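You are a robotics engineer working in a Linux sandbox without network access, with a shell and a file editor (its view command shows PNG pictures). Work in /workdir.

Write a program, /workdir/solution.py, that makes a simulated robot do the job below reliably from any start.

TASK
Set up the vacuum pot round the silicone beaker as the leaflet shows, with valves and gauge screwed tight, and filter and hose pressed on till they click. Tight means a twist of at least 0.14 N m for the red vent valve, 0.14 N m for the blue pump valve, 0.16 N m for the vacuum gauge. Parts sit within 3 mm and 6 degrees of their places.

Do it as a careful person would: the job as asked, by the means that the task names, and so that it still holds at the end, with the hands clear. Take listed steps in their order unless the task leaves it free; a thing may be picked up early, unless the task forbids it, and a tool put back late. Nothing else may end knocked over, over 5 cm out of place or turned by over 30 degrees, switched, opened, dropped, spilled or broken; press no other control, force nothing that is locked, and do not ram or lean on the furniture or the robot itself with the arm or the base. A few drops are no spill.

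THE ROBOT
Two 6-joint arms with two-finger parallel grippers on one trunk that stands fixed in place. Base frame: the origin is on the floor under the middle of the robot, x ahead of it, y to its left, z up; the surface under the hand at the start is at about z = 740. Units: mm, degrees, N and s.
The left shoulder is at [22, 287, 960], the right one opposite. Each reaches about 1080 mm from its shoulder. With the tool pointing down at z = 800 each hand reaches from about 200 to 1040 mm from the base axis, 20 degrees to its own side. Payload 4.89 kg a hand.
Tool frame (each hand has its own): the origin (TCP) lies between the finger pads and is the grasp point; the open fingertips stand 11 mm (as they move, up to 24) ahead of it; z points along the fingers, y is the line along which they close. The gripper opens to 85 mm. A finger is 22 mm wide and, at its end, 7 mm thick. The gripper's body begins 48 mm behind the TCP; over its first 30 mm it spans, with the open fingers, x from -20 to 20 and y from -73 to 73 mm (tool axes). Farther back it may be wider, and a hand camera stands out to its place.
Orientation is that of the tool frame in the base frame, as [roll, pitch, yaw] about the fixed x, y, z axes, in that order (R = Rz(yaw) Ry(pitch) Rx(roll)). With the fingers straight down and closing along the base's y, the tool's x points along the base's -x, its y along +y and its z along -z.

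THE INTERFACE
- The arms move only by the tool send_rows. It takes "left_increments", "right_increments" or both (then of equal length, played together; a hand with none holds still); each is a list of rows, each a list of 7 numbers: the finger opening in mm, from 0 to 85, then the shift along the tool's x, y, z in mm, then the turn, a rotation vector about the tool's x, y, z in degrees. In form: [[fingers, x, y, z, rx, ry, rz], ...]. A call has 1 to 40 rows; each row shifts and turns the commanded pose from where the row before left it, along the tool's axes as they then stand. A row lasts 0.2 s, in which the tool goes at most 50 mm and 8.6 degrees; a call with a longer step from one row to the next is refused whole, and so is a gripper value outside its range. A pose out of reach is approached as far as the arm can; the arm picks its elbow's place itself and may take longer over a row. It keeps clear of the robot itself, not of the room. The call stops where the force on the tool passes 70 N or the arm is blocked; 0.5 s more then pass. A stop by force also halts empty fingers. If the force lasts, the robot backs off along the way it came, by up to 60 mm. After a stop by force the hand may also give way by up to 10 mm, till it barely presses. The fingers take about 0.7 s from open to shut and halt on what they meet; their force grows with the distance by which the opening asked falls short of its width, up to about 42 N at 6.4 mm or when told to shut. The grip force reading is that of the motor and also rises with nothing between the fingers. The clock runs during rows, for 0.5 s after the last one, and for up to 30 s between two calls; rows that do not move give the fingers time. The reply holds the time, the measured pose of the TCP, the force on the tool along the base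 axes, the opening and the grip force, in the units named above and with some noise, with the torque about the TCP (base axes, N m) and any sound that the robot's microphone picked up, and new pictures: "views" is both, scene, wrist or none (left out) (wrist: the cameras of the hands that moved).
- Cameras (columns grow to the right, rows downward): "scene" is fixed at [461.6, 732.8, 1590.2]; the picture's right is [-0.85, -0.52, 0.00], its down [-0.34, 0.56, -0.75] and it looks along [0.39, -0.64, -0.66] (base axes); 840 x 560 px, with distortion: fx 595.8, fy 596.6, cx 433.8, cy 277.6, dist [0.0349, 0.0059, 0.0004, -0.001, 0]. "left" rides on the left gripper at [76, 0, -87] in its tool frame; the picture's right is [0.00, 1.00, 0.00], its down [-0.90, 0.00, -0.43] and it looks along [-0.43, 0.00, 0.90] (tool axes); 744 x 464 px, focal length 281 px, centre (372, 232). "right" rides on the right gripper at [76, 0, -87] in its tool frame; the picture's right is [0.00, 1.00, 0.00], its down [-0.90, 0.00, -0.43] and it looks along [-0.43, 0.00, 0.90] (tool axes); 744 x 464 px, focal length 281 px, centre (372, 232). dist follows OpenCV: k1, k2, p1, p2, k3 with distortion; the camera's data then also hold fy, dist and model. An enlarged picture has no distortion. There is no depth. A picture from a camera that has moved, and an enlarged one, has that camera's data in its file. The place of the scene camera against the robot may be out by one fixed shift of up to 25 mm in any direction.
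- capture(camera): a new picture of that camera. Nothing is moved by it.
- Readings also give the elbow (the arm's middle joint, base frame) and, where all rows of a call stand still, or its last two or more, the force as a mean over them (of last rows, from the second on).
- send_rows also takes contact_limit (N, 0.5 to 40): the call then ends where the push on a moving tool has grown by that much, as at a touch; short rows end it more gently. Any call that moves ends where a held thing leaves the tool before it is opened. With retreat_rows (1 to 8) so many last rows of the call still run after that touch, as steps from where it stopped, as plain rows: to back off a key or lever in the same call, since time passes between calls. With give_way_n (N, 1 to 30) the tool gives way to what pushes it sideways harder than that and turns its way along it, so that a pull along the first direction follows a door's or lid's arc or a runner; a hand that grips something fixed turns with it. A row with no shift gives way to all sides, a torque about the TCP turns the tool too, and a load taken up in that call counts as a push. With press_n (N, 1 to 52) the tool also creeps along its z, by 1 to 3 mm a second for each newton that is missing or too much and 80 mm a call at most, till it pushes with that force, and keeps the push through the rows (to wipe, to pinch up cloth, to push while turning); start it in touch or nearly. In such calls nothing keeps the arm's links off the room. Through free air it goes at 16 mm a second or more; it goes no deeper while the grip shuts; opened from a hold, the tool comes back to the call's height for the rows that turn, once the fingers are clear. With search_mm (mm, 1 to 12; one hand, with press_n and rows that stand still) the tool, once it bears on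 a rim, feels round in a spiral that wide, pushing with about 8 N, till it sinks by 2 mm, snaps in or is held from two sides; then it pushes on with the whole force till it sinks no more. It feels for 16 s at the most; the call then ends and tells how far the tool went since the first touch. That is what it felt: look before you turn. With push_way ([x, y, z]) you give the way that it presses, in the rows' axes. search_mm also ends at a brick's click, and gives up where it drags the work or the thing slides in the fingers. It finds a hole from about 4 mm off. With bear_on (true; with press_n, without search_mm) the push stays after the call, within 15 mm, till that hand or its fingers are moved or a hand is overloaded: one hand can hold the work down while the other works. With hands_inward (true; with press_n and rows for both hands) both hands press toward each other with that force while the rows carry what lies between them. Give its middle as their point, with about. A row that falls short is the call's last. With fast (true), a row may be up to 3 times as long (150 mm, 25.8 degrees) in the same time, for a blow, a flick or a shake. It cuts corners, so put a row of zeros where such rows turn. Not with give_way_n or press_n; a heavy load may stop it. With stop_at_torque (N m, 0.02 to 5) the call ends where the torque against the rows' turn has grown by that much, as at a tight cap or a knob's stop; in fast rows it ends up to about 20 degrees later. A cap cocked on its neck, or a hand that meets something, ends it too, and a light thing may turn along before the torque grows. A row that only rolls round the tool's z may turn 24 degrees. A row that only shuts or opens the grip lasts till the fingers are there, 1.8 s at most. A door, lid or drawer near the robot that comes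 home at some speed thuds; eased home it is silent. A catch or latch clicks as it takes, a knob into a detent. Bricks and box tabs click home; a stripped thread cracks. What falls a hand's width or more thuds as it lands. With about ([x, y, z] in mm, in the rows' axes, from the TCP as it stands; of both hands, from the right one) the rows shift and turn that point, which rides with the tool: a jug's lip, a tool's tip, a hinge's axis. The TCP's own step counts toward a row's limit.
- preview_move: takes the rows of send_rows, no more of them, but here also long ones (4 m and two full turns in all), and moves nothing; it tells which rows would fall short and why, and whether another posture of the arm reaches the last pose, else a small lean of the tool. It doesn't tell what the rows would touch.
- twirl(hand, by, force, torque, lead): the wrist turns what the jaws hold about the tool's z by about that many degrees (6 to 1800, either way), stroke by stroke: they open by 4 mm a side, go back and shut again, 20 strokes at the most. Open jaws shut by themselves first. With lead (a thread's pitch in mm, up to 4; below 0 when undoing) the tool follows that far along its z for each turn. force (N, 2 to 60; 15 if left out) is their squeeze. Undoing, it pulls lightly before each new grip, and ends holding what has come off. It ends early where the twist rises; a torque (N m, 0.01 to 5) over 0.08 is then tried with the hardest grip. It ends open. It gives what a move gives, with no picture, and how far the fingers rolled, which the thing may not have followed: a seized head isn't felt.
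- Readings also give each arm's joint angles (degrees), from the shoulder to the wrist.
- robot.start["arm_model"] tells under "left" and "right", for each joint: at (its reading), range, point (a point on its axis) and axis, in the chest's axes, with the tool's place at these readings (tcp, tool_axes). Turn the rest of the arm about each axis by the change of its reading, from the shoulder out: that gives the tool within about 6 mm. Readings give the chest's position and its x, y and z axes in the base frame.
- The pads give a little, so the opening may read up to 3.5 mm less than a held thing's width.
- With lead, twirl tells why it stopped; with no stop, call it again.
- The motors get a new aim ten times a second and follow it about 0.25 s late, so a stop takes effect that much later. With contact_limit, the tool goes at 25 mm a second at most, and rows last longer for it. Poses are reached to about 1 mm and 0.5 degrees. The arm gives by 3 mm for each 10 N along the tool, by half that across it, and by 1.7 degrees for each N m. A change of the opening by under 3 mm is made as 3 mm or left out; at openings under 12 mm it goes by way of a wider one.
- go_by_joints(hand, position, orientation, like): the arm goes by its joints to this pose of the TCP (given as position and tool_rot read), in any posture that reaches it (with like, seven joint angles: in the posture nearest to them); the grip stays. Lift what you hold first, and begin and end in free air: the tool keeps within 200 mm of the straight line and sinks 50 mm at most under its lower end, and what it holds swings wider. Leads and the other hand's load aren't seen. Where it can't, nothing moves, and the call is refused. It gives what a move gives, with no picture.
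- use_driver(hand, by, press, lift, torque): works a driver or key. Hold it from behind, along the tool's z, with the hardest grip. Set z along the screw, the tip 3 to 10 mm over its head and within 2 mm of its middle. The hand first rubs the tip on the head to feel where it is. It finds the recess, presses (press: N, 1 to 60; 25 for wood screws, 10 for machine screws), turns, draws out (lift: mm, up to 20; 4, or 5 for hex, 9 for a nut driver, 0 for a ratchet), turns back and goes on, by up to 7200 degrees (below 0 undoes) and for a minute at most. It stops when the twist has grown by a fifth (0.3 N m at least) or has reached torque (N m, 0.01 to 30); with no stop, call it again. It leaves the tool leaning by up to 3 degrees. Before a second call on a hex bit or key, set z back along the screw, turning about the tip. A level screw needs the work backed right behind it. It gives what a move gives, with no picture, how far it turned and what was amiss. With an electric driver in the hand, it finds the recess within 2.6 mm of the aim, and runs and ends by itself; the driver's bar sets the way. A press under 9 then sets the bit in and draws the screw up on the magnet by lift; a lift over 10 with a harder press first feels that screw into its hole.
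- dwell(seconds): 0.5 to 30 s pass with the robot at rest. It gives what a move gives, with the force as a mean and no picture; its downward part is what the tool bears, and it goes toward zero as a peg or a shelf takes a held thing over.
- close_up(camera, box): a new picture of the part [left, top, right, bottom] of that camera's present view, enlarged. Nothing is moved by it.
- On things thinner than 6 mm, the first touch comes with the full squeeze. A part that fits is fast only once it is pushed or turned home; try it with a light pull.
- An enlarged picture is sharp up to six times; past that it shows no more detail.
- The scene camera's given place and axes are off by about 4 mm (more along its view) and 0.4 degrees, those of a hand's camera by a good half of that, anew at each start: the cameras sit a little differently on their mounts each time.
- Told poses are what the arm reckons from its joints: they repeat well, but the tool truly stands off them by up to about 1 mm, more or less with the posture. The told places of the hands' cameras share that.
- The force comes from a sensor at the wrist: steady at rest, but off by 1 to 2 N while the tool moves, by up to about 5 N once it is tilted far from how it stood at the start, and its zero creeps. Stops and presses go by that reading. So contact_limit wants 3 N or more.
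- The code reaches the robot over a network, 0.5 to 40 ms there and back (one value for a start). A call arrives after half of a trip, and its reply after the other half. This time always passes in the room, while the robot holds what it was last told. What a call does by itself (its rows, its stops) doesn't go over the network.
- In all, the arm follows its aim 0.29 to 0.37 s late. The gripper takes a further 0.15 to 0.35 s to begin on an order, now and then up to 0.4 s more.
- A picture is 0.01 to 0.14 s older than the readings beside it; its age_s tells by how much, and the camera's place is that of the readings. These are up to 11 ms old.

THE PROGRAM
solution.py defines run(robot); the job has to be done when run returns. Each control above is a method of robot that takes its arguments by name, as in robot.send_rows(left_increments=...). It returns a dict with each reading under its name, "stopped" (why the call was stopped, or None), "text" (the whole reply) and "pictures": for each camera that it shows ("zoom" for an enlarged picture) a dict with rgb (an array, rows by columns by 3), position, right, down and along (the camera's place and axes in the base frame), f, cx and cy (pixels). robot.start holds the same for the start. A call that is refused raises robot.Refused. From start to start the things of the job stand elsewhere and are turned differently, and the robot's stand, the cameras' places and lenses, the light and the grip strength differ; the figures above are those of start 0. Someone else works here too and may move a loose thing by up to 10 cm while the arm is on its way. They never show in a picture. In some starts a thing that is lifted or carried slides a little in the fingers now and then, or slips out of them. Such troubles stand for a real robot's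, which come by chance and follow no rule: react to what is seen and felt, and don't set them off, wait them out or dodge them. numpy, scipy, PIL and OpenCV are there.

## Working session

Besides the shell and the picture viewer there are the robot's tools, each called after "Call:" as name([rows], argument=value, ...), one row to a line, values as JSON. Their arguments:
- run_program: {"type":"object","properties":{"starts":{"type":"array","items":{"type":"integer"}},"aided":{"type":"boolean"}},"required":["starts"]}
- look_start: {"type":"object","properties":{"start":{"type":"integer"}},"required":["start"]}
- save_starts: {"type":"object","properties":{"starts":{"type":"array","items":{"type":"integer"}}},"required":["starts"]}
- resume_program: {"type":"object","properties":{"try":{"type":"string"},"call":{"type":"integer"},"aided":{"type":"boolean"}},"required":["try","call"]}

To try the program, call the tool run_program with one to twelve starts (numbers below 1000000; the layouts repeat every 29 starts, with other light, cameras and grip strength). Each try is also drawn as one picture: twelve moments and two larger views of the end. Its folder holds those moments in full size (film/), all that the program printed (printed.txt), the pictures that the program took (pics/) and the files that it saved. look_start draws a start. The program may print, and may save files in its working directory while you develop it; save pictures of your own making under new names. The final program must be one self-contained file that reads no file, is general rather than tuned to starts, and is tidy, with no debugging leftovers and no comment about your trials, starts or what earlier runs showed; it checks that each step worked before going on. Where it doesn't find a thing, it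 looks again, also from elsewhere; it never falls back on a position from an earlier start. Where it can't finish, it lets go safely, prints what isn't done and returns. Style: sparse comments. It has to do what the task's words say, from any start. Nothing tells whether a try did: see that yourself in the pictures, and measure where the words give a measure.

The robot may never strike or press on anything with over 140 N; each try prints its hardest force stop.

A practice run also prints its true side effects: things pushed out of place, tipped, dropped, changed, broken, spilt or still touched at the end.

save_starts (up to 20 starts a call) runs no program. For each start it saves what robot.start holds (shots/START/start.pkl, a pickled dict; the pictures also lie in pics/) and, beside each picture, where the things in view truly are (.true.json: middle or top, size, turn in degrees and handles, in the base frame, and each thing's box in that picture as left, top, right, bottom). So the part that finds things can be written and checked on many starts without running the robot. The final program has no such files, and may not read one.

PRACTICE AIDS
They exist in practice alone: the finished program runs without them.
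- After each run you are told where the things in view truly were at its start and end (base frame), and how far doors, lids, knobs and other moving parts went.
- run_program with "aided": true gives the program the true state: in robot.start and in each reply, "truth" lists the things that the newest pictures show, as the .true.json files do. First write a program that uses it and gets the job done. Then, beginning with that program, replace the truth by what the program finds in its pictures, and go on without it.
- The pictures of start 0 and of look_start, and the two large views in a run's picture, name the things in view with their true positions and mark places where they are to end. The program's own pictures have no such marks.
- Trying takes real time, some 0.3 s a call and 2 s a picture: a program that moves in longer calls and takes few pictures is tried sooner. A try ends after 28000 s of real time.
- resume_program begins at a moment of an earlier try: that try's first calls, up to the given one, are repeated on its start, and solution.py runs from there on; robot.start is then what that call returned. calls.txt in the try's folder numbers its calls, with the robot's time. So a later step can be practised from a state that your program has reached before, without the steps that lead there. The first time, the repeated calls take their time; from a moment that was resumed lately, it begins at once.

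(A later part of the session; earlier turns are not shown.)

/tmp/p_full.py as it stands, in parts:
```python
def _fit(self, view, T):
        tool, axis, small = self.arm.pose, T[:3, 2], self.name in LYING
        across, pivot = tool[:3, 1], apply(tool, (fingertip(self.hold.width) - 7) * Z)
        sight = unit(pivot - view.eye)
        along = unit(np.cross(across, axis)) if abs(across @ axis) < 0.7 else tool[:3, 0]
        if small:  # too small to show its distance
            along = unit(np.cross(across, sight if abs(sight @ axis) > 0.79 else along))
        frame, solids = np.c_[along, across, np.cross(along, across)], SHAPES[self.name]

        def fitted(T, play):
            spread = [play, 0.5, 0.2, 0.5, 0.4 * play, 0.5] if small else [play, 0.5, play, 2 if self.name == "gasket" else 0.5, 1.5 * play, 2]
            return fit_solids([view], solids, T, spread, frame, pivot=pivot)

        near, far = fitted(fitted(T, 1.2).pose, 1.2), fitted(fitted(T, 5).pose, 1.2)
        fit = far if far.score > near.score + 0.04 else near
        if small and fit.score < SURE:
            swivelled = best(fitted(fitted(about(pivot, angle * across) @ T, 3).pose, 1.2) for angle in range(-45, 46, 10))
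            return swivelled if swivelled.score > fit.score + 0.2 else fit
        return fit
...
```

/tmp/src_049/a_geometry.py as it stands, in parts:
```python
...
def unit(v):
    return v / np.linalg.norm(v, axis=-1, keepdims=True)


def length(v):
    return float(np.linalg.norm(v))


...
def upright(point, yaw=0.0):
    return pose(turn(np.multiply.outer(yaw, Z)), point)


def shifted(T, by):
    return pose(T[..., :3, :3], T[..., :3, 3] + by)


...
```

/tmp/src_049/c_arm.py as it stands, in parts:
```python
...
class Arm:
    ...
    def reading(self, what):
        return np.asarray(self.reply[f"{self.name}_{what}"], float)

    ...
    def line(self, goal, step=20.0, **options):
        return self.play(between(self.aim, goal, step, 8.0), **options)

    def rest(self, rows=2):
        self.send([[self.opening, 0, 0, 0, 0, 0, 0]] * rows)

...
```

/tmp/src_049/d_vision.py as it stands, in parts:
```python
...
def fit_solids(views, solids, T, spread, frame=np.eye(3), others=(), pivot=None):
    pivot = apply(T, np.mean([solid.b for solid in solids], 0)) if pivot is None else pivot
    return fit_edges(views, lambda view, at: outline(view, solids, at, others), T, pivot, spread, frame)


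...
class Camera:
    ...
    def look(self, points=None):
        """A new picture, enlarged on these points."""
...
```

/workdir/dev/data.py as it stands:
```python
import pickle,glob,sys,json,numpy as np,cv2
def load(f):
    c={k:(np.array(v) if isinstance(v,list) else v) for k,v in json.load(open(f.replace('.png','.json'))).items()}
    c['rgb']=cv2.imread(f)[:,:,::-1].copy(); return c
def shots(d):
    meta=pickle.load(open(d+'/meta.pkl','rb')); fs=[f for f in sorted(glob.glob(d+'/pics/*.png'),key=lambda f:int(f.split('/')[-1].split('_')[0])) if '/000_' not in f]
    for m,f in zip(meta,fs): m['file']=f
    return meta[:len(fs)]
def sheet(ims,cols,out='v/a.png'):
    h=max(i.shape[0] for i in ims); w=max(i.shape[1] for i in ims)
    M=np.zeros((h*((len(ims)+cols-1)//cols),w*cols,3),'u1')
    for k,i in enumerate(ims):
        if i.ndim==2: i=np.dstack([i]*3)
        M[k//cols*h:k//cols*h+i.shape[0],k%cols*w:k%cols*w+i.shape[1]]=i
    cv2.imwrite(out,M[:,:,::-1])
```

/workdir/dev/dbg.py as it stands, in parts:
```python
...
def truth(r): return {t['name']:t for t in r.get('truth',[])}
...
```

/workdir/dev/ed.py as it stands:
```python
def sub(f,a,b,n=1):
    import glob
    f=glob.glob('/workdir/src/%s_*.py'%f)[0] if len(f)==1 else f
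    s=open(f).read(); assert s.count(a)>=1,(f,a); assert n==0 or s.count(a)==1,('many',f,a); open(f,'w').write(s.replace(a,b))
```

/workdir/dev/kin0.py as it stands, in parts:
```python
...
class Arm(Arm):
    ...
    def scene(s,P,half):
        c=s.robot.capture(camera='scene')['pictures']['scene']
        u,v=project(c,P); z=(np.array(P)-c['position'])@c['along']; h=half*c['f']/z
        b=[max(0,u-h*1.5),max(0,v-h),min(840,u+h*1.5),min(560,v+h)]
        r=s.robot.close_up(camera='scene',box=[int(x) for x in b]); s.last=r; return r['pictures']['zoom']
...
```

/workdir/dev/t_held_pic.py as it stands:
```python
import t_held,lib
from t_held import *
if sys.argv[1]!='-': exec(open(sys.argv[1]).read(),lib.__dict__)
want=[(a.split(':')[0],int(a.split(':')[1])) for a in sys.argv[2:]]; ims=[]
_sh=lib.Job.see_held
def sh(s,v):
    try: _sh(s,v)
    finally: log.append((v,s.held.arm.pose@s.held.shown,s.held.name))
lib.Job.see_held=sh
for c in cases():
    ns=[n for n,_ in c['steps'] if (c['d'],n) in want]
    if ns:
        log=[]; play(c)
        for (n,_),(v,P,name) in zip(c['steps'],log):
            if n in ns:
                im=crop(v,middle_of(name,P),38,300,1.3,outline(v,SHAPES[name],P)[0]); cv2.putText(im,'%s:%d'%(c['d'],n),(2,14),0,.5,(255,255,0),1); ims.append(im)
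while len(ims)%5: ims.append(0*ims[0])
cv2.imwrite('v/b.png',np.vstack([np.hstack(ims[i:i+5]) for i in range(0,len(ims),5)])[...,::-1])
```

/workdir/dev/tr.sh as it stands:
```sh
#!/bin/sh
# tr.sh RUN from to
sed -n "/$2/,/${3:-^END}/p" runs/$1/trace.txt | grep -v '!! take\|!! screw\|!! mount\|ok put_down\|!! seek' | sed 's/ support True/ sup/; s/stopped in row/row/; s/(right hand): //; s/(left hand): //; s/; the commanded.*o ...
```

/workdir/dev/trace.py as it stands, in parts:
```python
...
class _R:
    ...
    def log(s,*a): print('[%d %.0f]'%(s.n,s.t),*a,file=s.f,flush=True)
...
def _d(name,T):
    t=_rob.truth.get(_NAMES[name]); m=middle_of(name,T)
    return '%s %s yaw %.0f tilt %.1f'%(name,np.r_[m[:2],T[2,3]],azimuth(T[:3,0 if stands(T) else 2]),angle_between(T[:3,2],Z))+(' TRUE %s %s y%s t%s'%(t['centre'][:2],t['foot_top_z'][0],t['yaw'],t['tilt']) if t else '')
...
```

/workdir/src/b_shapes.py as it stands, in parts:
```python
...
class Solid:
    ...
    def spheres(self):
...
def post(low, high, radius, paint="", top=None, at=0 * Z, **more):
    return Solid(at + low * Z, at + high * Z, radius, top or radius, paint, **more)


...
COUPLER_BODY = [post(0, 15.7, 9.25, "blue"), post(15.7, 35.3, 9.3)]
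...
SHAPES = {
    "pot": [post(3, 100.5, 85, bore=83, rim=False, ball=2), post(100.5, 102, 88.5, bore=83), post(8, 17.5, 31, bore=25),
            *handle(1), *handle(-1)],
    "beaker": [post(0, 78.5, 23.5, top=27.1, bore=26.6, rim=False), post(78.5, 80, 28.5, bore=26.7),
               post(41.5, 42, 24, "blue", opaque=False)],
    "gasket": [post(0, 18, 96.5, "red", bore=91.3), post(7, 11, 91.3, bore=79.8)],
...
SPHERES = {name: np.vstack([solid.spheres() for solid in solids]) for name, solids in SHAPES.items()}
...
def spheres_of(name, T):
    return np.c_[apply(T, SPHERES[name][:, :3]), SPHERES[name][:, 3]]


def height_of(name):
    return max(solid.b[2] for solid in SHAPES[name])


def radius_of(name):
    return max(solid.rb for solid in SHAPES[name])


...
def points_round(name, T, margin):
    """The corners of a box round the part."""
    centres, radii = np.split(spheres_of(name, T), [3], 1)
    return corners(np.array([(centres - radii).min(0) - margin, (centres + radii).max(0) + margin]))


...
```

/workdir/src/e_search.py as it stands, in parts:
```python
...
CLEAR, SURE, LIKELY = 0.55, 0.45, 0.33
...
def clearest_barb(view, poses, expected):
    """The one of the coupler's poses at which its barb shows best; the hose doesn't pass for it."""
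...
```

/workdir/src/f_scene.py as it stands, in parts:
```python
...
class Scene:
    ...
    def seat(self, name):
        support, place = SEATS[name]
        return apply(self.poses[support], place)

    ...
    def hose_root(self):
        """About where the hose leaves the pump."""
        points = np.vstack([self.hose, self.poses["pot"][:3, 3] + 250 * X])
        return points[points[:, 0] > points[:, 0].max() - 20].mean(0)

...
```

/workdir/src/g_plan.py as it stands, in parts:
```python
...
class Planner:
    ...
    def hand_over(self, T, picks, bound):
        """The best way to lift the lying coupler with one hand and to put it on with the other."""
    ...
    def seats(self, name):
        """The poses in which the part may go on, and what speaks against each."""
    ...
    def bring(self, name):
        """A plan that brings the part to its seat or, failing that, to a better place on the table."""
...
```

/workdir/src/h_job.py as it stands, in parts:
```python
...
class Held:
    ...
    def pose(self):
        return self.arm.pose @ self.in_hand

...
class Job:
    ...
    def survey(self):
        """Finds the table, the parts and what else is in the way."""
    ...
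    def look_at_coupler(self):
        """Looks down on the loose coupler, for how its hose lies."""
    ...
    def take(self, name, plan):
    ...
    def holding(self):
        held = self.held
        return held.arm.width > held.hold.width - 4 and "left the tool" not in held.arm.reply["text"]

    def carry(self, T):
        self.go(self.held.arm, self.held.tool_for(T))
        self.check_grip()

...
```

```bash
cd /workdir; export OMP_NUM_THREADS=1; python - <<'EOF'
s=open('/tmp/p_full.py').read()
s=s.replace('''        near, far = fitted''','''        if self.name == "coupler":
            rolled = clearest_barb(view, T @ upright(0 * Z, np.arange(-60.0, 61, 6)), T)
            T = rolled if fitted(rolled, 1.2).score > fitted(T, 1.2).score + 0.02 else T
        near, far = fitted''')
s+="SHAPES['coupler']=SHAPES['coupler']+[post(35.1,35.3,8.4)]\n"
open('/tmp/p_roll.py','w').write(s)
EOF
python dev/t_held.py /tmp/p_roll.py | grep coupler;  python dev/t_held_pic.py /tmp/p_roll.py 045_start182:848 049_start245:411 046_start133:434 046_start133:438 048_start215:601 049_start244:557 049_start253:761 049_start254:427 049_start283:460 049_start283:464 049_start283:732 049_start283:736 049_start254:498 049_start254:502 048_start228:568
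```

```text
coupler 75 score [0.44 0.54 0.63] xy [1.24 3.21 5.67] z [1.31 3.98 9.62] tilt [ 1.36  8.29 10.77]
045_start182 coupler 848 0.55 xy 5.4 z -11.4 tilt 0/6
045_start182 coupler 852 0.54 xy 5.8 z -11.8 tilt 0/6
046_start133 coupler 434 0.60 xy 2.3 z -0.7 tilt 0/11
046_start133 coupler 438 0.58 xy 2.9 z -0.9 tilt 0/11
046_start133 coupler 536 0.67 xy 1.2 z -3.3 tilt 0/8
048_start225 coupler 453 0.59 xy 3.6 z -3.1 tilt 0/5
048_start225 coupler 457 0.58 xy 3.4 z -3.0 tilt 0/5
049_start253 coupler 761 0.56 xy 1.6 z -9.5 tilt 0/8
049_start253 coupler 765 0.59 xy 1.8 z -9.7 tilt 0/8
049_start254 coupler 423 0.44 xy 4.7 z -0.4 tilt 0/6
049_start254 coupler 427 0.59 xy 12.9 z -1.4 tilt 0/9
049_start254 coupler 498 0.51 xy 2.3 z -0.3 tilt 0/9
049_start254 coupler 502 0.50 xy 2.4 z -0.7 tilt 0/9
049_start258 coupler 442 0.47 xy 4.3 z 0.7 tilt 1/6
049_start258 coupler 446 0.57 xy 7.3 z 0.9 tilt 1/6
049_start274 coupler 446 0.53 xy 0.0 z 0.2 tilt 1/10
049_start283 coupler 732 0.62 xy 1.2 z -1.6 tilt 3/16
049_start283 coupler 736 0.56 xy 1.2 z -1.8 tilt 3/16
```

View /workdir/v/b.png

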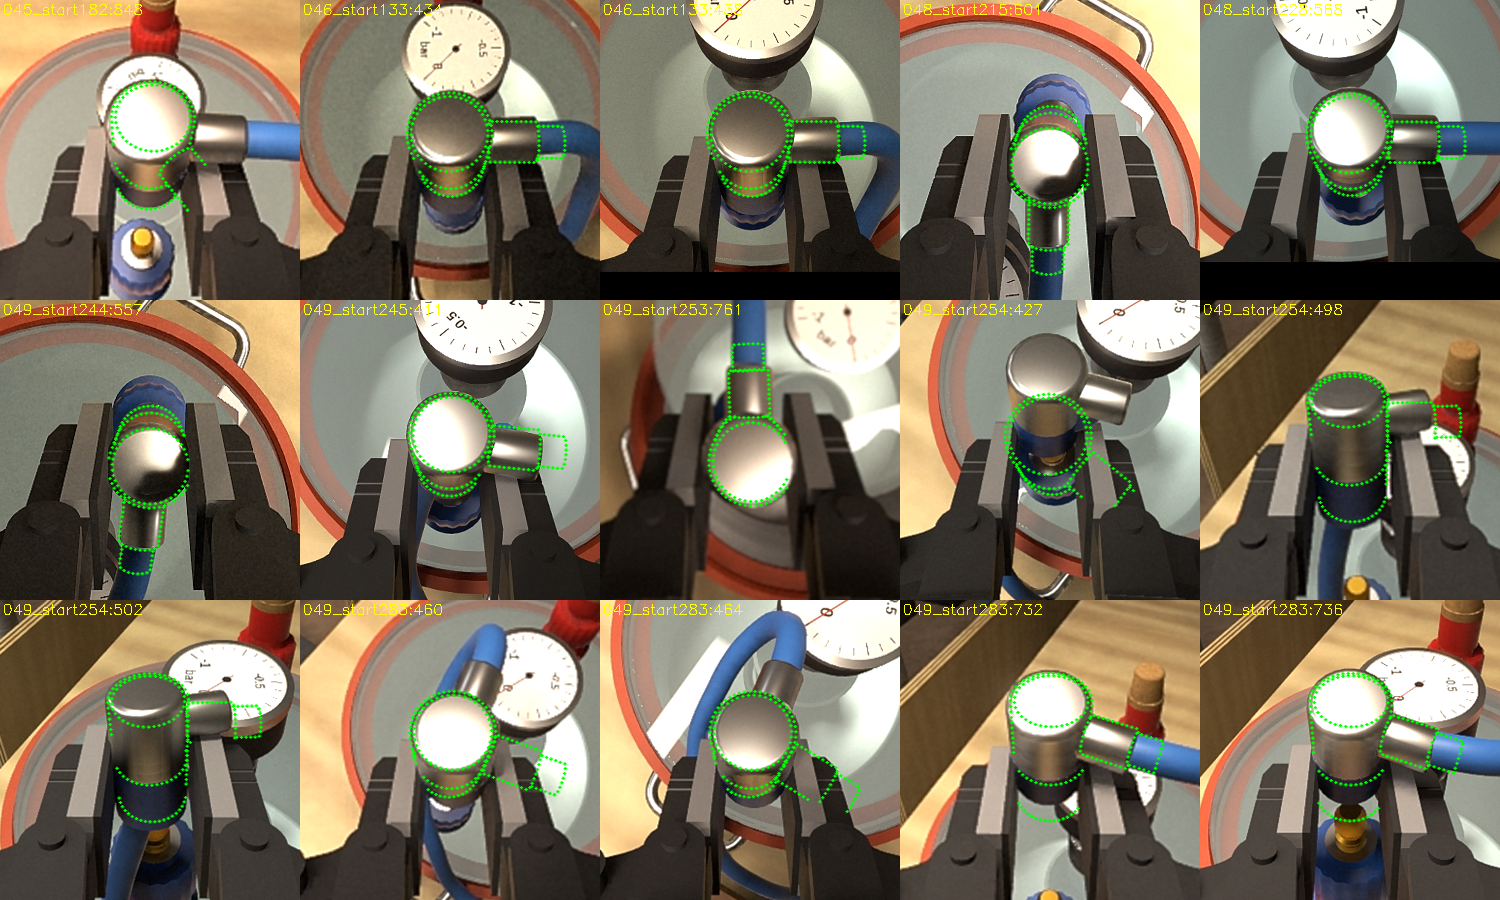

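```bash
cd /workdir; export OMP_NUM_THREADS=1; python - <<'EOF'
import sys; sys.path.insert(0,'dev')
from ed import sub
sub('b','COUPLER_BODY = [post(0, 15.7, 9.25, "blue"), post(15.7, 35.3, 9.3)]','COUPLER_BODY = [post(0, 15.7, 9.25, "blue"), post(15.7, 35.3, 9.3), post(35.1, 35.3, 8.4)]')
sub('h','''        frame, solids = np.c_[along, across, np.cross(along, across)], COUPLER_BODY if self.name == "coupler" else SHAPES[self.name]
''','''        frame = np.c_[along, across, np.cross(along, across)]
''')
sub('h','''            return fit_solids([view], solids, T, spread, frame, pivot=pivot)

''','''            return fit_solids([view], SHAPES[self.name], T, spread, frame, pivot=pivot)

        if self.name == "coupler":
            rolled = clearest_barb(view, T @ upright(0 * Z, np.arange(-60.0, 61, 6)), T)
            T = rolled if fitted(rolled, 1.2).score > max(SURE, fitted(T, 1.2).score) + 0.05 else T
''')
EOF
python dev/t_held.py | grep -v "filter 4"; python - <<'EOF'
import sys; sys.path.insert(0,'dev')
from lib import *
print(len(SPHERES['coupler']), radius_of('coupler'), height_of('coupler'))
print(post(35.1,35.3,8.4).spheres()[:3], len(post(35.1,35.3,8.4).spheres()))
EOF
```

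```text
valve 51 score [0.42 0.57 0.7 ] xy [0.8  2.27 2.73] z [0.8  2.36 3.74] tilt [0.68 1.63 2.07]
filter 72 score [0.5  0.57 0.7 ] xy [1.11 2.09 3.02] z [0.9  1.58 1.82] tilt [0.6  2.65 5.77]
coupler 75 score [0.4  0.53 0.63] xy [1.24 2.73 4.99] z [1.38 3.97 9.62] tilt [ 1.36  8.29 10.77]
045_start182 coupler 848 0.55 xy 5.4 z -11.4 tilt 0/6
045_start182 coupler 852 0.54 xy 5.8 z -11.8 tilt 0/6
046_start133 coupler 434 0.60 xy 2.3 z -0.7 tilt 0/11
046_start133 coupler 438 0.58 xy 2.9 z -0.9 tilt 0/11
046_start133 coupler 536 0.67 xy 1.2 z -3.3 tilt 0/8
048_start230 red valve 168 0.81 xy 3.0 z -0.8 tilt 0/1
048_start230 filter 399 0.63 xy 3.1 z -1.1 tilt 0/3
049_start245 coupler 411 0.54 xy 3.2 z -3.1 tilt 0/1
049_start253 coupler 761 0.56 xy 1.6 z -9.5 tilt 0/8
049_start253 coupler 765 0.59 xy 1.8 z -9.7 tilt 0/8
049_start254 coupler 423 0.43 xy 3.7 z -0.3 tilt 0/6
049_start254 coupler 427 0.40 xy 5.4 z -0.2 tilt 0/9
049_start254 coupler 498 0.51 xy 2.3 z -0.3 tilt 0/9
049_start254 coupler 502 0.50 xy 2.4 z -0.7 tilt 0/9
049_start274 coupler 446 0.53 xy 0.2 z 1.5 tilt 1/10
049_start283 coupler 732 0.62 xy 1.2 z -1.6 tilt 3/16
049_start283 coupler 736 0.56 xy 1.2 z -1.8 tilt 3/16
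68 9.3 35.3
[[-5.4   0.   35.2   3.  ]
 [-3.82 -3.82 35.2   3.  ]
 [-0.   -5.4  35.2   3.  ]] 8
```

```bash
cd /workdir; cat mk.sh dev/trace.py dev/resume.py dev/pics.py; sed -n 1,12p dev/tc.sh; bash dev/tc.sh 049_start245 | head -40
```

```text
#!/bin/sh
cd /workdir; cat src/[a-h]_*.py > solution.py; [ "$1" = clean ] || cat dev/trace.py $2 >> solution.py; python -m py_compile solution.py && wc -l solution.py


# ---- development trace
import time as _time, traceback as _tb, pickle as _pk
np.set_printoptions(precision=1, suppress=True, linewidth=220)
_NAMES={'pot':'vacuum pot','beaker':'silicone beaker','gasket':'rubber gasket','lid':'acrylic lid','red valve':'red vent valve','blue valve':'blue pump valve','gauge':'vacuum gauge','filter':'air filter','coupler':'blue hose coupler'}
class _R:
    def __init__(s,r): s.r=r; s.start=r.start; s.Refused=r.Refused; s.n=0; s.t=0; s.truth={}; s.f=open('trace.txt','w'); s.g=open('rows.txt','w')
    def log(s,*a): print('[%d %.0f]'%(s.n,s.t),*a,file=s.f,flush=True)
    def __getattr__(s,k):
        def call(**kw):
            r=getattr(s.r,k)(**kw); s.n+=1; s.t=r.get('clock',s.t)
            for t in r.get('truth',None) or []: s.truth[t['name']]=t
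            x=[(l[:17]+' touch' if 'as much as was asked' in l else l[:110]) for l in r['text'].split('\n') if k=='send_rows' and not l.startswith(('left_','right_','clock','chest')) and 'joints allow' not in l]
            x=[l for l in x if not l.endswith('touch') or 'contact_limit' not in kw or kw['contact_limit']>5]
            if k=='send_rows':
                a='left' if 'left_increments' in kw else 'right'; R=np.array(kw[a+'_increments'])
                print(s.n,a[0],len(R),'g%.0f'%R[-1,0],R[:,1:].sum(0),'|',np.array(r[a+'_position']),np.array(r[a+'_tool_rot']),'F',np.array(r[a+'_wrist_force']),'T',r[a+'_wrist_torque'],'w',r[a+'_gripper_width'],r[a+'_grasp_force'],file=s.g,flush=True)
            if x:
                a='left' if 'left_increments' in kw else 'right'; s.log('    >',a,x,'F',np.array(r[a+'_wrist_force']),'w',r[a+'_gripper_width'])
            return r
        return call
def _d(name,T):
    t=_rob.truth.get(_NAMES[name]); m=middle_of(name,T)
    return '%s %s yaw %.0f tilt %.1f'%(name,np.r_[m[:2],T[2,3]],azimuth(T[:3,0 if stands(T) else 2]),angle_between(T[:3,2],Z))+(' TRUE %s %s y%s t%s'%(t['centre'][:2],t['foot_top_z'][0],t['yaw'],t['tilt']) if t else '')
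def _wrap(cls,name,after=None,before=None):
    f=getattr(cls,name)
    def g(self,*a,**k):
        b=before(self,*a,**k) if before else None
        try: r=f(self,*a,**k)
        except Trouble as e: _rob.log('  !!',name,e); raise
        if after: after(self,r,b,*a,**k)
        return r
    setattr(cls,name,g)
_last=[None]; _views=[]
_fs=fit_solids
def fit_solids(*a,**k):
    r=_fs(*a,**k); _last.append(r.score); return r
def _sc(n): return ' '.join('%.2f'%x for x in _last[n:])
def _n(self,*a,**k): return len(_last)
def _tool(t): return 'lean %.0f tw %.0f %s'%(angle_between(t[:3,2],-Z),azimuth(-t[:3,2]) if t[2,2]>-.999 else azimuth(-t[:3,0]),'hi' if t[2,0]>=-1e-6 else 'lo')
def _plan(self,p,b,name):
    T=self.scene.poses[name]; a=p.grasp.tool
    if p.second: _rob.log('HANDOVER at',p.goal[:3,3],'barb %.0f'%azimuth(p.goal[:3,0]),'taker',_tool(p.goal@p.second.grasp.tool),'%.1f'%p.second.grasp.cost,'seat barb %.0f'%azimuth(p.second.goal[:3,0]))
    _rob.log('PLAN',name,'' if p.final else 'SHUNT %s'%p.goal[:3,3],p.arm.name,'%.1f'%p.cost,'w',p.grasp.hold.width,p.grasp.hold.opening,'pick',_tool(a),'place',_tool(p.goal@np.linalg.inv(T)@a),'yaw %.0f'%azimuth(p.goal[:3,0]))
_wrap(Planner,'bring',_plan,lambda s,name:_pk.dump(s.scene.__dict__,open('scene%d.pkl'%_rob.n,'wb')))
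_wrap(Planner,'stroke',lambda s,r,b,name,*a:_rob.log('STROKE',name,r[0].name,len(r[1]),_tool(r[1][0])))
def _survey(s,r,b):
    _rob.log('table %.1f'%s.scene.table,[ (c.calibrated,apply(c.mount_error,CAMERA_PLACE)-CAMERA_PLACE) for c in s.cameras.values()])
    for n,T in s.scene.poses.items(): _rob.log('  %.2f'%s.scene.scores[n],_d(n,T))
    _pk.dump(s.scene.__dict__,open('scene.pkl','wb'))
_wrap(Job,'survey',_survey)
_wrap(Job,'locate',lambda s,r,b,arm,name:_rob.log('  locate',_sc(b[0]),'by',(r-b[1])[:3,3],_d(name,r)),lambda s,arm,name:(len(_last),s.scene.poses[name]))
_wrap(Job,'take',lambda s,r,b,name,plan:_rob.log('  took %.2f'%_last[-5],'shown',_hf[0],'w',s.held.arm.width,_d(name,s.held.origin),'F',s.held.arm.reading('wrist_force')))
_hf=[None]
_wrap(Held,'fit',lambda s,r,b,v,T:_hf.__setitem__(0,'%.2f %s %.1f'%(r.score,(r.pose-T)[:3,3]@s.arm.pose[:3,:3],angle_between(r.pose[:3,2],T[:3,2]))))
_wrap(Job,'see_held',lambda s,r,b,v:_rob.log('  held',_hf[0],'' if s.held.in_hand is b else 'SLID',_d(s.held.name,s.held.pose)),lambda s,v:s.held.in_hand)
_wrap(Job,'see_support',lambda s,r,b,name,v:_rob.log('  support',r,_sc(b[0]),'by',s.scene.seat(name)-b[1],'seat',s.scene.seat(name),_d(SEATS[name][0],s.scene.poses[SEATS[name][0]])),lambda s,name,v:(len(_last),s.scene.seat(name)))
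def _low(s,r,b,T,*a):
    h=s.held; _rob.log('  lower',h.pose[:3,3]-(s.scene.seat(h.name) if SEATS[h.name][0] in s.scene.poses else 0),'F',h.arm.reading('wrist_force')-b)
_wrap(Job,'lower',_low,lambda s,*a:s.held.arm.reading('wrist_force'))
_wrap(Job,'inspect',lambda s,r,b,name,v:_rob.log('  inspect',_sc(b),'off',s.scene.poses[name][:3,3]-s.scene.seat(name),_d(name,s.scene.poses[name])),_n)
_wrap(Job,'tighten',lambda s,r,b,arm,name,foot,angles,zero:_rob.log('  stroke',_rob.n-b<5,r,'calls',_rob.n-b,'twist %.2f zero %.2f'%(arm.reading('wrist_torque')[2],zero),'F',arm.reading('wrist_force'),'w',arm.width,_d('lid',s.scene.poses['lid']).split('TRUE')[-1]),lambda *a:_rob.n)
_wrap(Scene,'resting_places',lambda s,r,b,views,name,place,reach:_rob.log('  places',' '.join('%.2f%s'%(f.score,middle_of(name,f.pose).round()) for f in r[:4])),lambda s,views,name,place,reach:_pk.dump((s.__dict__,[v.call for v in views],name,place,reach,_rob.truth.get(_NAMES[name])),open('fall%d.pkl'%_rob.n,'wb')))
_wrap(Job,'seek_tumbled',lambda s,r,b,name,place,reach:_rob.log('  tumbled',reach,'%.2f'%r.score,_d(name,r.pose)))
for _k in ('way_out','review','seek','seek_stack','put_down','press','find_stack','hand_over'): _wrap(Job,_k,lambda s,r,b,*a,_k=_k:_rob.log('  ok',_k,r))
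_wrap(Job,'mount',lambda s,r,b,name:_rob.log('DONE',name,'cpu %.0f'%_time.process_time()))
_po=Job.push_on
def _push(s,arm):
    _po(s,arm); _rob.log('  pushed',arm.clicked,s.held.pose[:3,3]-s.scene.seat(s.held.name),'F',arm.reading('wrist_force'))
Job.push_on=_push
_wrap(Job,'put_on'); _wrap(Job,'screw')
_wrap(Arm,'settle',lambda s,r,b:(_rob.log('    drift',(s.pose-b)[:3,3],turn_vector(s.pose[:3,:3]@b[:3,:3].T)) if length((s.pose-b)[:3,3])>3 else 0),lambda s:s.aim)
_wrap(Job,'reach',lambda s,r,b,arm,tool:length((arm.pose-tool)[:3,3])>1.2 and _rob.log('  reached',(arm.pose-tool)[:3,3]))
_lk=Camera.look
def _look(self,points=None):
    v=_lk(self,points); v.call=_rob.n; _views.append(dict(call=_rob.n,arm=self.arm.name,tool=v.tool,opening=v.opening,err=self.mount_error,tint=self.tint)); _pk.dump(_views,open('views.pkl','wb')); return v
Camera.look=_look
_run=run
def run(robot):
    global _rob
    _rob=_R(robot); _pk.dump(robot.start,open('start.pkl','wb'))
    try: _run(_rob)
    except Exception: _rob.log(_tb.format_exc()); raise
    _rob.log('END cpu %.0f'%_time.process_time())

# ---- resume: settings in /workdir/dev/resume.txt = "RUN CALL LASTPART"
def run(robot):
    global _rob
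    import os
    name,call,last=open('/workdir/dev/resume.txt').read().split()[:3]; call=int(call); d='/workdir/runs/'+name
    f=d+'/start.pkl' if os.path.exists(d+'/start.pkl') else '/workdir/shots/%s/start.pkl'%name.split('start')[1]
    first=_pk.load(open(f,'rb')); now=robot.start
    _rob=_R(robot); _rob.start=first; _rob.n=call
    job=Job(_rob)
    for arm in job.arms:
        arm.reply=now; arm.aim=arm.pose; arm.opening=min(85.,arm.width)
    job.scene.__dict__.update(_pk.load(open(d+'/scene%d.pkl'%call,'rb')))
    for v in _pk.load(open(d+'/views.pkl','rb')):
        if 'arm' in v: c=job.cameras[job.arms[v['arm']=='right']]
        else: c=job.cameras[job.arms[int(v['tool'][1,3]<100)]] if v['call']<45 else None
        if c and v['tint'] is not None: c.mount_error,c.tint,c.calibrated=v['err'],v['tint'],True
    job.done=list(job.scene.built)
    try:
        for n in SEATS:
            job.mount(n)
            if n.split()[0]==last: break
    except Exception: _rob.log(_tb.format_exc())
    job.finish(); _rob.log('END')
from lib import *
ims=[]; d=None
for a in sys.argv[2:]:
    if ':' in a: d,a=a.split(':')
    im=load(pic_of(d,int(a)))['rgb']; cv2.putText(im,f'{d}:{a}',(5,20),0,.7,(255,255,0),2); ims.append(im)
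c=int(sys.argv[1]); k=min(1,1500/744/c); sheet([cv2.resize(i,None,fx=k,fy=k,interpolation=cv2.INTER_AREA) for i in ims],c)
#!/bin/sh
dev/tr.sh $1 "${2:-DONE filter}" zzzz | sed 's/locate\( 0\.[0-9]*\)\( 0\.[0-9]*\)\( 0\.[0-9]*\)*/locate\1\2/' | grep -v '!! put_on\|ok review\|ok seek' | awk '/has moved/{m++; next} {if(m)print "   moved x" m; m=0; print}'
[385 782] DONE filter cpu 73
   moved x1
[393 789] locate 0.62 0.61 by [ 0.1 0.1 -0.1] coupler [ 623.6 -200.5 886.3] yaw -111 tilt 89.5 TRUE [618, -199] 876.0 y-21 t90
[395 789] PLAN coupler right 1.6 w 18.7 32 pick lean 45 tw -111 lo place lean 45 tw -70 hi yaw 2
[399 797] locate 0.58 0.59 by [1.1 4.6 1. ] coupler [ 624.9 -196. 887.3] yaw -110 tilt 90.7 TRUE [618, -199] 876.0 y-21 t90
[403 805] took 0.60 shown 0.65 [-0.6 -0.7 -0.4] 0.2 w 18.4 coupler [ 624.6 -195.1 887.3] yaw -110 tilt 90.7 TRUE [619, -200] 906.0 y-19 t90 F [ 0.6 -1.2 -0.8]
[407 816] held 0.48 [0.7 0.1 0.5] 0.1 coupler [ 725.4 0.7 1114.2] yaw 2 tilt 0.1 TRUE [731, 0] 1118.0 y-88 t1
[407 816] sup 0.68 0.33 by [ 0.4 0.3 -0.4] seat [ 726.3 2.6 1043. ] blue valve [ 726.3 2.6 1003.3] yaw -1 TRUE [726, 2] 1002.0 y75 t0
[411 821] held 0.50 [0.7 0.2 0.5] 0.1 coupler [ 726. 3.1 1066.8] yaw 2 tilt 0.1 TRUE [731, 2] 1070.0 y-88 t1
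[411 821] sup 0.61 0.37 by [-0.2 -0.1 -0.2] seat [ 726.1 2.5 1042.8] blue valve [ 726.1 2.5 1003.1] yaw -1 TRUE [726, 2] 1002.0 y75 t0
 [-6.6 -3.1 8.9] [ 0.7 -0.7 15.6] [ 0.5 -2.6 13.7] [-0.1 1.2 16.4] [ 2.3 -0.6 16.7] [-2. -1.2 13.1] [ 2. -4.9 10.3] [ 3.3 -3. 12.7] [-1.4 -3.7 10. ] [-1.2 3. 16.1] [ 3.2 1.4 17.4] [-4. 2.3 9.5] [ 3. -3.5 11.5] [-1.8 -4.1 10. ] [-0.9 4.7 17.8] [-2. 4. 15.3] [ 3.7 -5.6 10. ] [-1.6 6.3 17.9] [ 5.5 -5.2 10. ] [ 1.2 -5.5 10.1] [ 1.3 6.4 21.7] [-3.7 6.4 7.9] [ 4.9 1.8 19.6] [-3. -0.6 9.4] [ 4.8 -1.3 15.1] [-2.4 -2. 9.4] [ 4.1 2.6 18.5] [-3.1 1.1 10. ]
[471 921] held 0.47 [-1.8 0.1 -1.4] 0.8 SLID coupler [ 722.9 -174.9 920. ] yaw 160 tilt 89.8 TRUE [719, -170] 899.0 y-142 t103
 [ 14.7 -184.6 -147.6]
   moved x2
[514 951] locate 0.43 0.43 by [-1.7 -3.7 0. ] coupler [ 687.9 -270.7 877.1] yaw 147 TRUE [685, 
[516 951] PLAN coupler right 5.9 w 18.7 34 pick lean 30 tw -33 hi place lean 30 tw -133 hi yaw 47
   moved x2
[545 966] locate 0.45 0.45 by [-0.7 -2. 0. ] coupler [ 687.8 -270.2 877.1] yaw -118 TRUE [685, 
[547 966] PLAN coupler right 3.9 w 18.7 34 pick lean 15 tw 62 hi place lean 15 tw -58 hi yaw 122
   moved x2
[577 988] locate 0.46 0.46 by [-1. -0.8 -0. ] coupler [ 688.1 -269.7 877.1] yaw -118 TRUE [685,
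[579 988] PLAN coupler right 3.7 w 18.7 34 pick lean 15 tw 62 hi place lean 15 tw -58 hi yaw 122
[588 996] locate 0.39 0.39 by [-1.9 -1.9 -0.3] coupler [ 686.2 -271.6 876.8] yaw -115 TRUE [685, -279] 855.0 y
   moved x1
[621 1024] locate 0.41 0.43 by [-0.1 -0.6 0. ] coupler [ 699.6 -277.5 877.1] yaw -92 TRUE [697,
[623 1024] PLAN coupler right 2.3 w 18.7 34 pick lean 15 tw 88 hi place lean 15 tw -178 hi yaw 2
   moved x4
[672 1056] locate 0.43 0.44 by [-0.2 -2.7 0. ] coupler [ 699.4 -277. 877.1] yaw -93 TRUE [697, 
[674 1056] PLAN coupler right 2.4 w 18.7 34 pick lean 15 tw 87 hi place lean 15 tw -178 hi yaw 2
   moved x2
[702 1079] locate 0.43 0.43 by [ 0.3 -1.8 0. ] coupler [ 699.4 -277.4 877.1] yaw -92 TRUE [697,
[704 1079] PLAN coupler right 2.3 w 18.7 34 pick lean 15 tw 88 hi place lean 15 tw -178 hi yaw 2
   moved x2
[732 1100] locate 0.44 0.44 by [ 0.6 1.1 -0. ] coupler [ 699.5 -274.5 877.1] yaw -102 TRUE [697
[734 1100] PLAN coupler right 6.8 w 18.7 34 pick lean 15 tw 78 hi place lean 15 tw -58 hi yaw 122
[743 1109] locate 0.36 0.35 by [-2.1 -8.2 0. ] coupler [ 697.4 -282.7 877.1] yaw -100 TRUE [697, -285] 851.0 y
[761 1130] locate 0.45 0.44 by [-1.7 -1.5 0. ] coupler [ 699.8 -278.2 877.1] yaw -96 TRUE [698,
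[763 1130] PLAN coupler right 4.5 w 18.7 34 pick lean 15 tw -96 hi place lean 15 tw -58 hi yaw -58
[772 1137] locate 0.39 0.46 by [-0.3 6.9 -0. ] coupler [ 699.5 -271.2 877.1] yaw -97 TRUE [698, -285] 851.0 y-
[790 1154] locate 0.40 0.40 by [-2.8 -3.6 -0. ] coupler [ 699.8 -274.7 877.1] yaw -95 TRUE [698
```

```bash
cd /workdir; cat > dev/e20.py <<'EOF'

def run(robot):
    global _rob
    _rob=_R(robot); job=Job(_rob); scene=job.scene
    def shots(tag):
        arm=job.held.arm; job.cameras[arm].look(points_round('coupler',job.held.pose,45))
        p=robot.start['pictures']['scene']; d=job.held.pose[:3,3]-p['position']; z=d@p['along']; u=p['cx']+p['f']*(d@p['right'])/z; v=p['cy']+p['f']*(d@p['down'])/z
        r=robot.close_up(camera='scene',box=[int(u-70),int(v-50),int(u+70),int(v+44)])
        a=job.cameras[arm].look(points_round('coupler',job.held.pose,25)).rgb.astype('u1'); b=cv2.resize(np.asarray(r['pictures']['zoom']['rgb']),(744,464))
        im=np.vstack([a,b]); cv2.putText(im,tag,(5,30),0,1,(255,255,0),2); ims.append(cv2.resize(im,None,fx=.4,fy=.4,interpolation=cv2.INTER_AREA))
        t=ims+[0*ims[0]]*(-len(ims)%5); cv2.imwrite('sheet.png',np.vstack([np.hstack(t[i:i+5]) for i in range(0,len(t),5)])[...,::-1])
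        _rob.log('SHOT',tag,'F',arm.reading('wrist_force')-zero,'T',arm.reading('wrist_torque'),'w',arm.width,_d('coupler',job.held.pose),'pump',[t['centre'] for n,t in _rob.truth.items() if 'pump' in n and 'valve' not in n])
    ims=[]
    try:
        job.survey()
        for _ in range(3):
            try: job.look_at_coupler(); break
            except Moved: pass
        scene.tall=np.vstack([scene.tall]+[spheres_of(n,scene.poses[n]) for n in ('lid','blue valve')])
        pot=scene.poses['pot']; scene.poses['lid']=upright(pot[:3,3]+106*Z,0); scene.poses['lid']=job.planner.seats('lid')[0][0]; scene.poses['lid'][:3,3]=pot[:3,3]+106*Z
        scene.poses['blue valve']=upright(scene.seat('blue valve'))
        for _ in range(4):
            try: plan=job.planner.bring('coupler'); job.take('coupler',plan); break
            except Trouble: pass
        arm=plan.arm; zero=0*Z; shots('lifted')
        if plan.second: job.hand_over(plan); plan=plan.second; arm=plan.arm
        job.carry(shifted(plan.goal,70*Z)); arm.rest(); zero=arm.reading('wrist_force'); shots('hover')
        home=arm.aim; root=scene.hose_root()+40*Z; _rob.log('root',root)
        away=unit((job.held.pose[:3,3]-root)*[1,1,0]); 
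        for rise in (0.3,):
            way=unit(away+rise*Z)
            for lim in (3,3,3,4,4,4):
                ran=arm.line(shifted(arm.aim,220*way) if lim==3 and arm.aim is home else shifted(arm.aim,25*way),3 if arm.aim is home else 1.5,contact_limit=lim)
                arm.rest(3); shots('pull %s %.0f %.0fN'%(ran,length(job.held.pose[:3,3]-root),length(arm.reading('wrist_force')-zero)))
                if length(arm.reading('wrist_force')-zero)>17 or not job.holding(): break
            arm.line(home,8); arm.rest(); shots('back')
    except Exception: _rob.log(_tb.format_exc())
EOF
./mk.sh x dev/e20.py
```

```text
2307 solution.py
```

Call:
run_program(starts=[245,254], aided=true)

```text
start 245: the program ran to its end; ended at 158 s after 140 calls; force stops 0; side effects: vp plug is still touched; picture: runs/050_start245/film.png
truly, at the start (base frame, mm): vacuum pot middle [724.0, 61.0, 929.0], turned -89.0 degrees; silicone beaker middle [630.0, -121.0, 918.0], turned -165.0 degrees; rubber gasket middle [876.0, 363.0, 887.0], turned -83.0 degrees; acrylic lid middle [649.0, 302.0, 899.0], turned 87.0 degrees; red vent valve middle [724.0, -183.0, 891.0], turned -43.0 degrees; blue pump valve middle [568.0, 148.0, 891.0], turned 22.0 degrees; vacuum gauge middle [923.0, -190.0, 897.0], turned 137.0 degrees; air filter middle [559.0, -186.0, 887.0], turned -20.0 degrees; blue hose coupler middle [618.0, -199.0, 888.0], turned -21.0 degrees; gauge block middle [805.0, -120.0, 885.0], turned -90.0 degrees
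truly, at the end (base frame, mm): vacuum pot middle [724.0, 61.0, 929.0], turned -89.0 degrees; silicone beaker middle [612.0, -100.0, 918.0], turned -180.0 degrees; rubber gasket middle [876.0, 363.0, 887.0], turned -83.0 degrees; acrylic lid middle [649.0, 302.0, 899.0], turned 87.0 degrees; red vent valve middle [724.0, -183.0, 891.0], turned -43.0 degrees; blue pump valve middle [568.0, 148.0, 891.0], turned 22.0 degrees; air filter middle [559.0, -186.0, 887.0], turned -20.0 degrees; blue hose coupler middle [727.0, 3.0, 1122.0], turned -54.0 degrees; blue vacuum hose middle [811.0, 36.0, 989.0]; gauge block middle [805.0, -120.0, 885.0], turned -90.0 degrees; vacuum pump middle [1040.0, -66.0, 944.0], turned -65.0 degrees

start 254: the program ran to its end; ended at 106 s after 82 calls; force stops 0; side effects: vp plug is still touched; vp hose is still touched; picture: runs/050_start254/film.png
truly, at the start (base frame, mm): vacuum pot middle [715.0, 24.0, 929.0], turned -90.0 degrees; silicone beaker middle [790.0, -291.0, 918.0], turned -19.0 degrees; rubber gasket middle [890.0, 270.0, 887.0], turned -90.0 degrees; acrylic lid middle [667.0, 413.0, 899.0], turned -9.0 degrees; red vent valve middle [576.0, -51.0, 891.0], turned 177.0 degrees; blue pump valve middle [669.0, -172.0, 891.0], turned -35.0 degrees; vacuum gauge middle [743.0, -172.0, 897.0], turned -108.0 degrees; air filter middle [839.0, -54.0, 887.0], turned -128.0 degrees; blue hose coupler middle [598.0, -186.0, 887.0], turned 19.0 degrees
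truly, at the end (base frame, mm): vacuum pot middle [715.0, 24.0, 929.0], turned -90.0 degrees; silicone beaker middle [790.0, -291.0, 918.0], turned -19.0 degrees; rubber gasket middle [890.0, 270.0, 887.0], turned -90.0 degrees; acrylic lid middle [667.0, 413.0, 899.0], turned -9.0 degrees; red vent valve middle [576.0, -51.0, 891.0], turned 177.0 degrees; blue pump valve middle [669.0, -172.0, 891.0], turned -35.0 degrees; vacuum gauge middle [743.0, -172.0, 897.0], turned -108.0 degrees; air filter middle [839.0, -54.0, 887.0], turned -128.0 degrees; blue hose coupler middle [602.0, -183.0, 915.0], turned 177.0 degrees; gauge block middle [785.0, -157.0, 885.0], turned -85.0 degrees; blue vacuum hose middle [830.0, -62.0, 894.0]; long mould wall middle [756.0, -430.0, 777.0], turned 0.0 degrees; notched mould wall middle [756.0, -480.0, 777.0], turned 0.0 degrees; wall rack middle [756.0, -505.0, 750.0], turned -90.0 degrees; bark pattern middle [616.0, -540.0, 749.0], turned -84.0 degrees; long mould wall middle [756.0, -530.0, 777.0], turned 0.0 degrees
```

```bash
cd /workdir; for s in 245 254; do sed -n '/table/,$p' runs/050_start$s/trace.txt | tail -n +11 | cut -c1-230; done; ls runs/050_start245
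```

```text
[62 58]   locate 0.61 0.61 by [ 1.2 -0.7 -0. ] coupler [ 623.4 -200.4  887.4] yaw -112 tilt 90.1 TRUE [618.0, -199.0] 876.0 y-21.0 t90
[64 58] PLAN coupler  right 1.3 w 18.7 32 pick lean 45 tw -112 lo place lean 45 tw -67 hi yaw 0
[68 66]   locate 0.57 0.57 by [0.3 2.8 0.7] coupler [ 623.9 -197.7  888.1] yaw -111 tilt 91.0 TRUE [618.0, -199.0] 876.0 y-21.0 t90
[73 79]   !! take the grip on the coupler has the wrong width
[73 79] PLAN coupler  right 3.1 w 18.7 32 pick lean 15 tw -111 lo place lean 76 tw -64 hi yaw 15
[83 83]   locate 0.44 0.46 0.34 0.28 0.33 0.29 0.29 0.33 0.18 0.16 0.17 0.21 0.32 0.24 0.32 0.33 0.32 by [1.6 0.7 0.1] coupler [ 628.9 -197.9  888.2] yaw -100 tilt 91.2 TRUE [624.0, -199.0] 875.0 y-9.0 t90
[84 90]     > right ['stopped in row 18 touch'] F [-0.2 -1.1  0.8] w 32.0
[85 91]   !! reach something is in the fingers' way
[85 91]   !! take something is in the fingers' way
[85 91] PLAN coupler  right 7.2 w 18.7 25.7 pick lean 46 tw -89 lo place lean 46 tw -62 hi yaw 15
[91 96]   locate 0.49 0.49 0.32 0.34 0.33 by [3.3 1.4 0.2] coupler [ 634.7 -196.7  888.4] yaw -91 tilt 91.3 TRUE [629.0, -200.0] 874.0 y-6.0 t94
[95 105]   took 0.51 shown 0.51 [-2.1  0.1 -1.6] 0.2 w 18.9 coupler [ 636.  -196.3  888.4] yaw -92 tilt 91.3 TRUE [630.0, -189.0] 901.0 y-123.0 t103 F [ 1.4 -0.7 -1.4]
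[97 105] SHOT lifted F [ 1.4 -0.7 -1.4] T [ 0.3 -0.2 -0.4] w 18.9 coupler [ 636.6 -195.3  917.7] yaw -92 tilt 91.5 TRUE [630.0, -189.0] 901.0 y-123.0 t103 pump [[1061.0, -59.0, 944.0]]
[102 116] SHOT hover F [0. 0. 0.] T [ 0.  -0.2 -0.2] w 18.9 coupler [ 722.9    0.6 1111.8] yaw 15 tilt 0.2 TRUE [729.0, 4.0] 1101.0 y-51.0 t12 pump [[1061.0, -59.0, 944.0]]
[102 116] root [1066.7   63.6  926. ]
[107 129] SHOT pull False 545 4N F [ 3.2  0.6 -2.8] T [ 0.1 -0.2 -0.3] w 18.9 coupler [ 579.9  -25.5 1155.2] yaw 15 tilt 0.1 TRUE [586.0, -23.0] 1144.0 y-51.0 t13 pump [[1061.0, -59.0, 944.0]]
[111 133] SHOT pull False 552 5N F [ 4.3  1.4 -3.1] T [ 0.  -0.2 -0.4] w 18.9 coupler [ 572.9  -26.9 1156.2] yaw 15 tilt 0.2 TRUE [579.0, -24.0] 1145.0 y-52.0 t14 pump [[1061.0, -59.0, 944.0]]
[115 136] SHOT pull False 557 8N F [ 6.   1.5 -4.5] T [ 0.1 -0.2 -0.4] w 18.9 coupler [ 568.6  -27.4 1157.7] yaw 15 tilt 0.2 TRUE [575.0, -25.0] 1146.0 y-54.0 t19 pump [[1061.0, -59.0, 944.0]]
[119 139] SHOT pull False 561 10N F [ 7.5  2.4 -5.5] T [-0.  -0.2 -0.5] w 18.9 coupler [ 564.7  -28.2 1158.5] yaw 15 tilt 0.6 TRUE [571.0, -26.0] 1146.0 y-55.0 t21 pump [[1061.0, -59.0, 944.0]]
[123 145] SHOT pull True 585 10N F [ 8.3  2.1 -5.9] T [-0.  -0.2 -0.4] w 18.9 coupler [ 541.5  -32.6 1165.5] yaw 15 tilt 0.7 TRUE [548.0, -30.0] 1153.0 y-55.0 t21 pump [[1061.0, -59.0, 944.0]]
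[127 151] SHOT pull True 610 10N F [ 8.3  2.  -6. ] T [ 0.  -0.1 -0.5] w 18.9 coupler [ 517.7  -36.5 1172.5] yaw 15 tilt 0.7 TRUE [524.0, -34.0] 1161.0 y-55.0 t21 pump [[1061.0, -59.0, 944.0]]
[131 158] SHOT back F [-0.3  0.8 -0.2] T [ 0.2 -0.1 -0.2] w 18.9 coupler [ 720.5    0.1 1112.6] yaw 15 tilt 0.2 TRUE [727.0, 3.0] 1100.0 y-54.0 t21 pump [[1040.0, -66.0, 944.0]]
[51 55]   locate 0.63 0.62 by [-0.2 -0.2 -0. ] coupler [ 603.2 -184.   886.5] yaw -68 tilt 89.6 TRUE [598.0, -186.0] 878.0 y19.0 t90
[53 55] PLAN coupler  right 10.1 w 18.7 25.7 pick lean 46 tw -59 lo place lean 45 tw -54 hi yaw 44
[57 68]   locate 0.66 0.66 by [-1.3  1.1  0.7] coupler [ 601.8 -182.9  887.1] yaw -69 tilt 90.4 TRUE [598.0, -186.0] 878.0 y19.0 t90
[58 72]     > right ['stopped in row 16 touch'] F [-1.2 -0.4  1.1] w 25.2
[59 73]   !! reach something is in the fingers' way
[59 73]   !! take something is in the fingers' way
[59 73] HANDOVER at [ 619.8 -141.1 1023.3] barb 42 taker lean 73 tw 144 lo 1.2 seat barb -1
[59 73] PLAN coupler  right 10.7 w 18.7 25.7 pick lean 31 tw 128 hi place lean 49 tw -37 hi yaw 42
[71 84]   !! locate the coupler has moved
[71 84]   !! take the coupler has moved
[71 84] PLAN coupler  right 5.0 w 18.7 32 pick lean 45 tw -87 hi place lean 45 tw -90 lo yaw 14
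[75 98]   locate 0.68 0.68 by [-0.9  2.8  0.1] coupler [ 607.8 -187.9  886.7] yaw -87 tilt 90.3 TRUE [603.0, -190.0] 872.0 y-158.0 t97
[79 106]   took 0.77 shown 0.77 [ 1.4 -0.1  1.4] 0.0 w 18.8 coupler [ 607.4 -183.1  886.7] yaw -83 tilt 90.2 TRUE [602.0, -183.0] 898.0 y177.0 t86 F [-0.5  0.1 -1.2]
[81 106] SHOT lifted F [-0.5  0.1 -1.2] T [ 0.1 -0.1 -0.1] w 18.8 coupler [ 606.8 -182.4  913.9] yaw -83 tilt 90.2 TRUE [602.0, -183.0] 898.0 y177.0 t86 pump [[1089.0, -151.0, 944.0]]
[81 106] Traceback (most recent call last):
  File "solution.py", line 2297, in run
    job.carry(shifted(plan.goal,70*Z)); arm.rest(); zero=arm.reading('wrist_force'); shots('hover')
    ~~~~~~~~~^^^^^^^^^^^^^^^^^^^^^^^^^
  File "solution.py", line 1899, in carry
    self.go(self.held.arm, self.held.tool_for(T))
    ~~~~~~~^^^^^^^^^^^^^^^^^^^^^^^^^^^^^^^^^^^^^^
  File "solution.py", line 1633, in go
    self.run_path(arm, self.route(arm, goal))
    ~~~~~~~~~~~~~^^^^^^^^^^^^^^^^^^^^^^^^^^^^
  File "solution.py", line 1622, in run_path
    raise Trouble(f"no clear way for the {arm.name} arm")
<run_path>.Trouble: no clear way for the right arm

calls.txt
film
film.png
pics
printed.txt
rows.txt
scene.pkl
scene64.pkl
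scene73.pkl
scene85.pkl
sheet.png
solution.py
trace.txt
views.pkl
```

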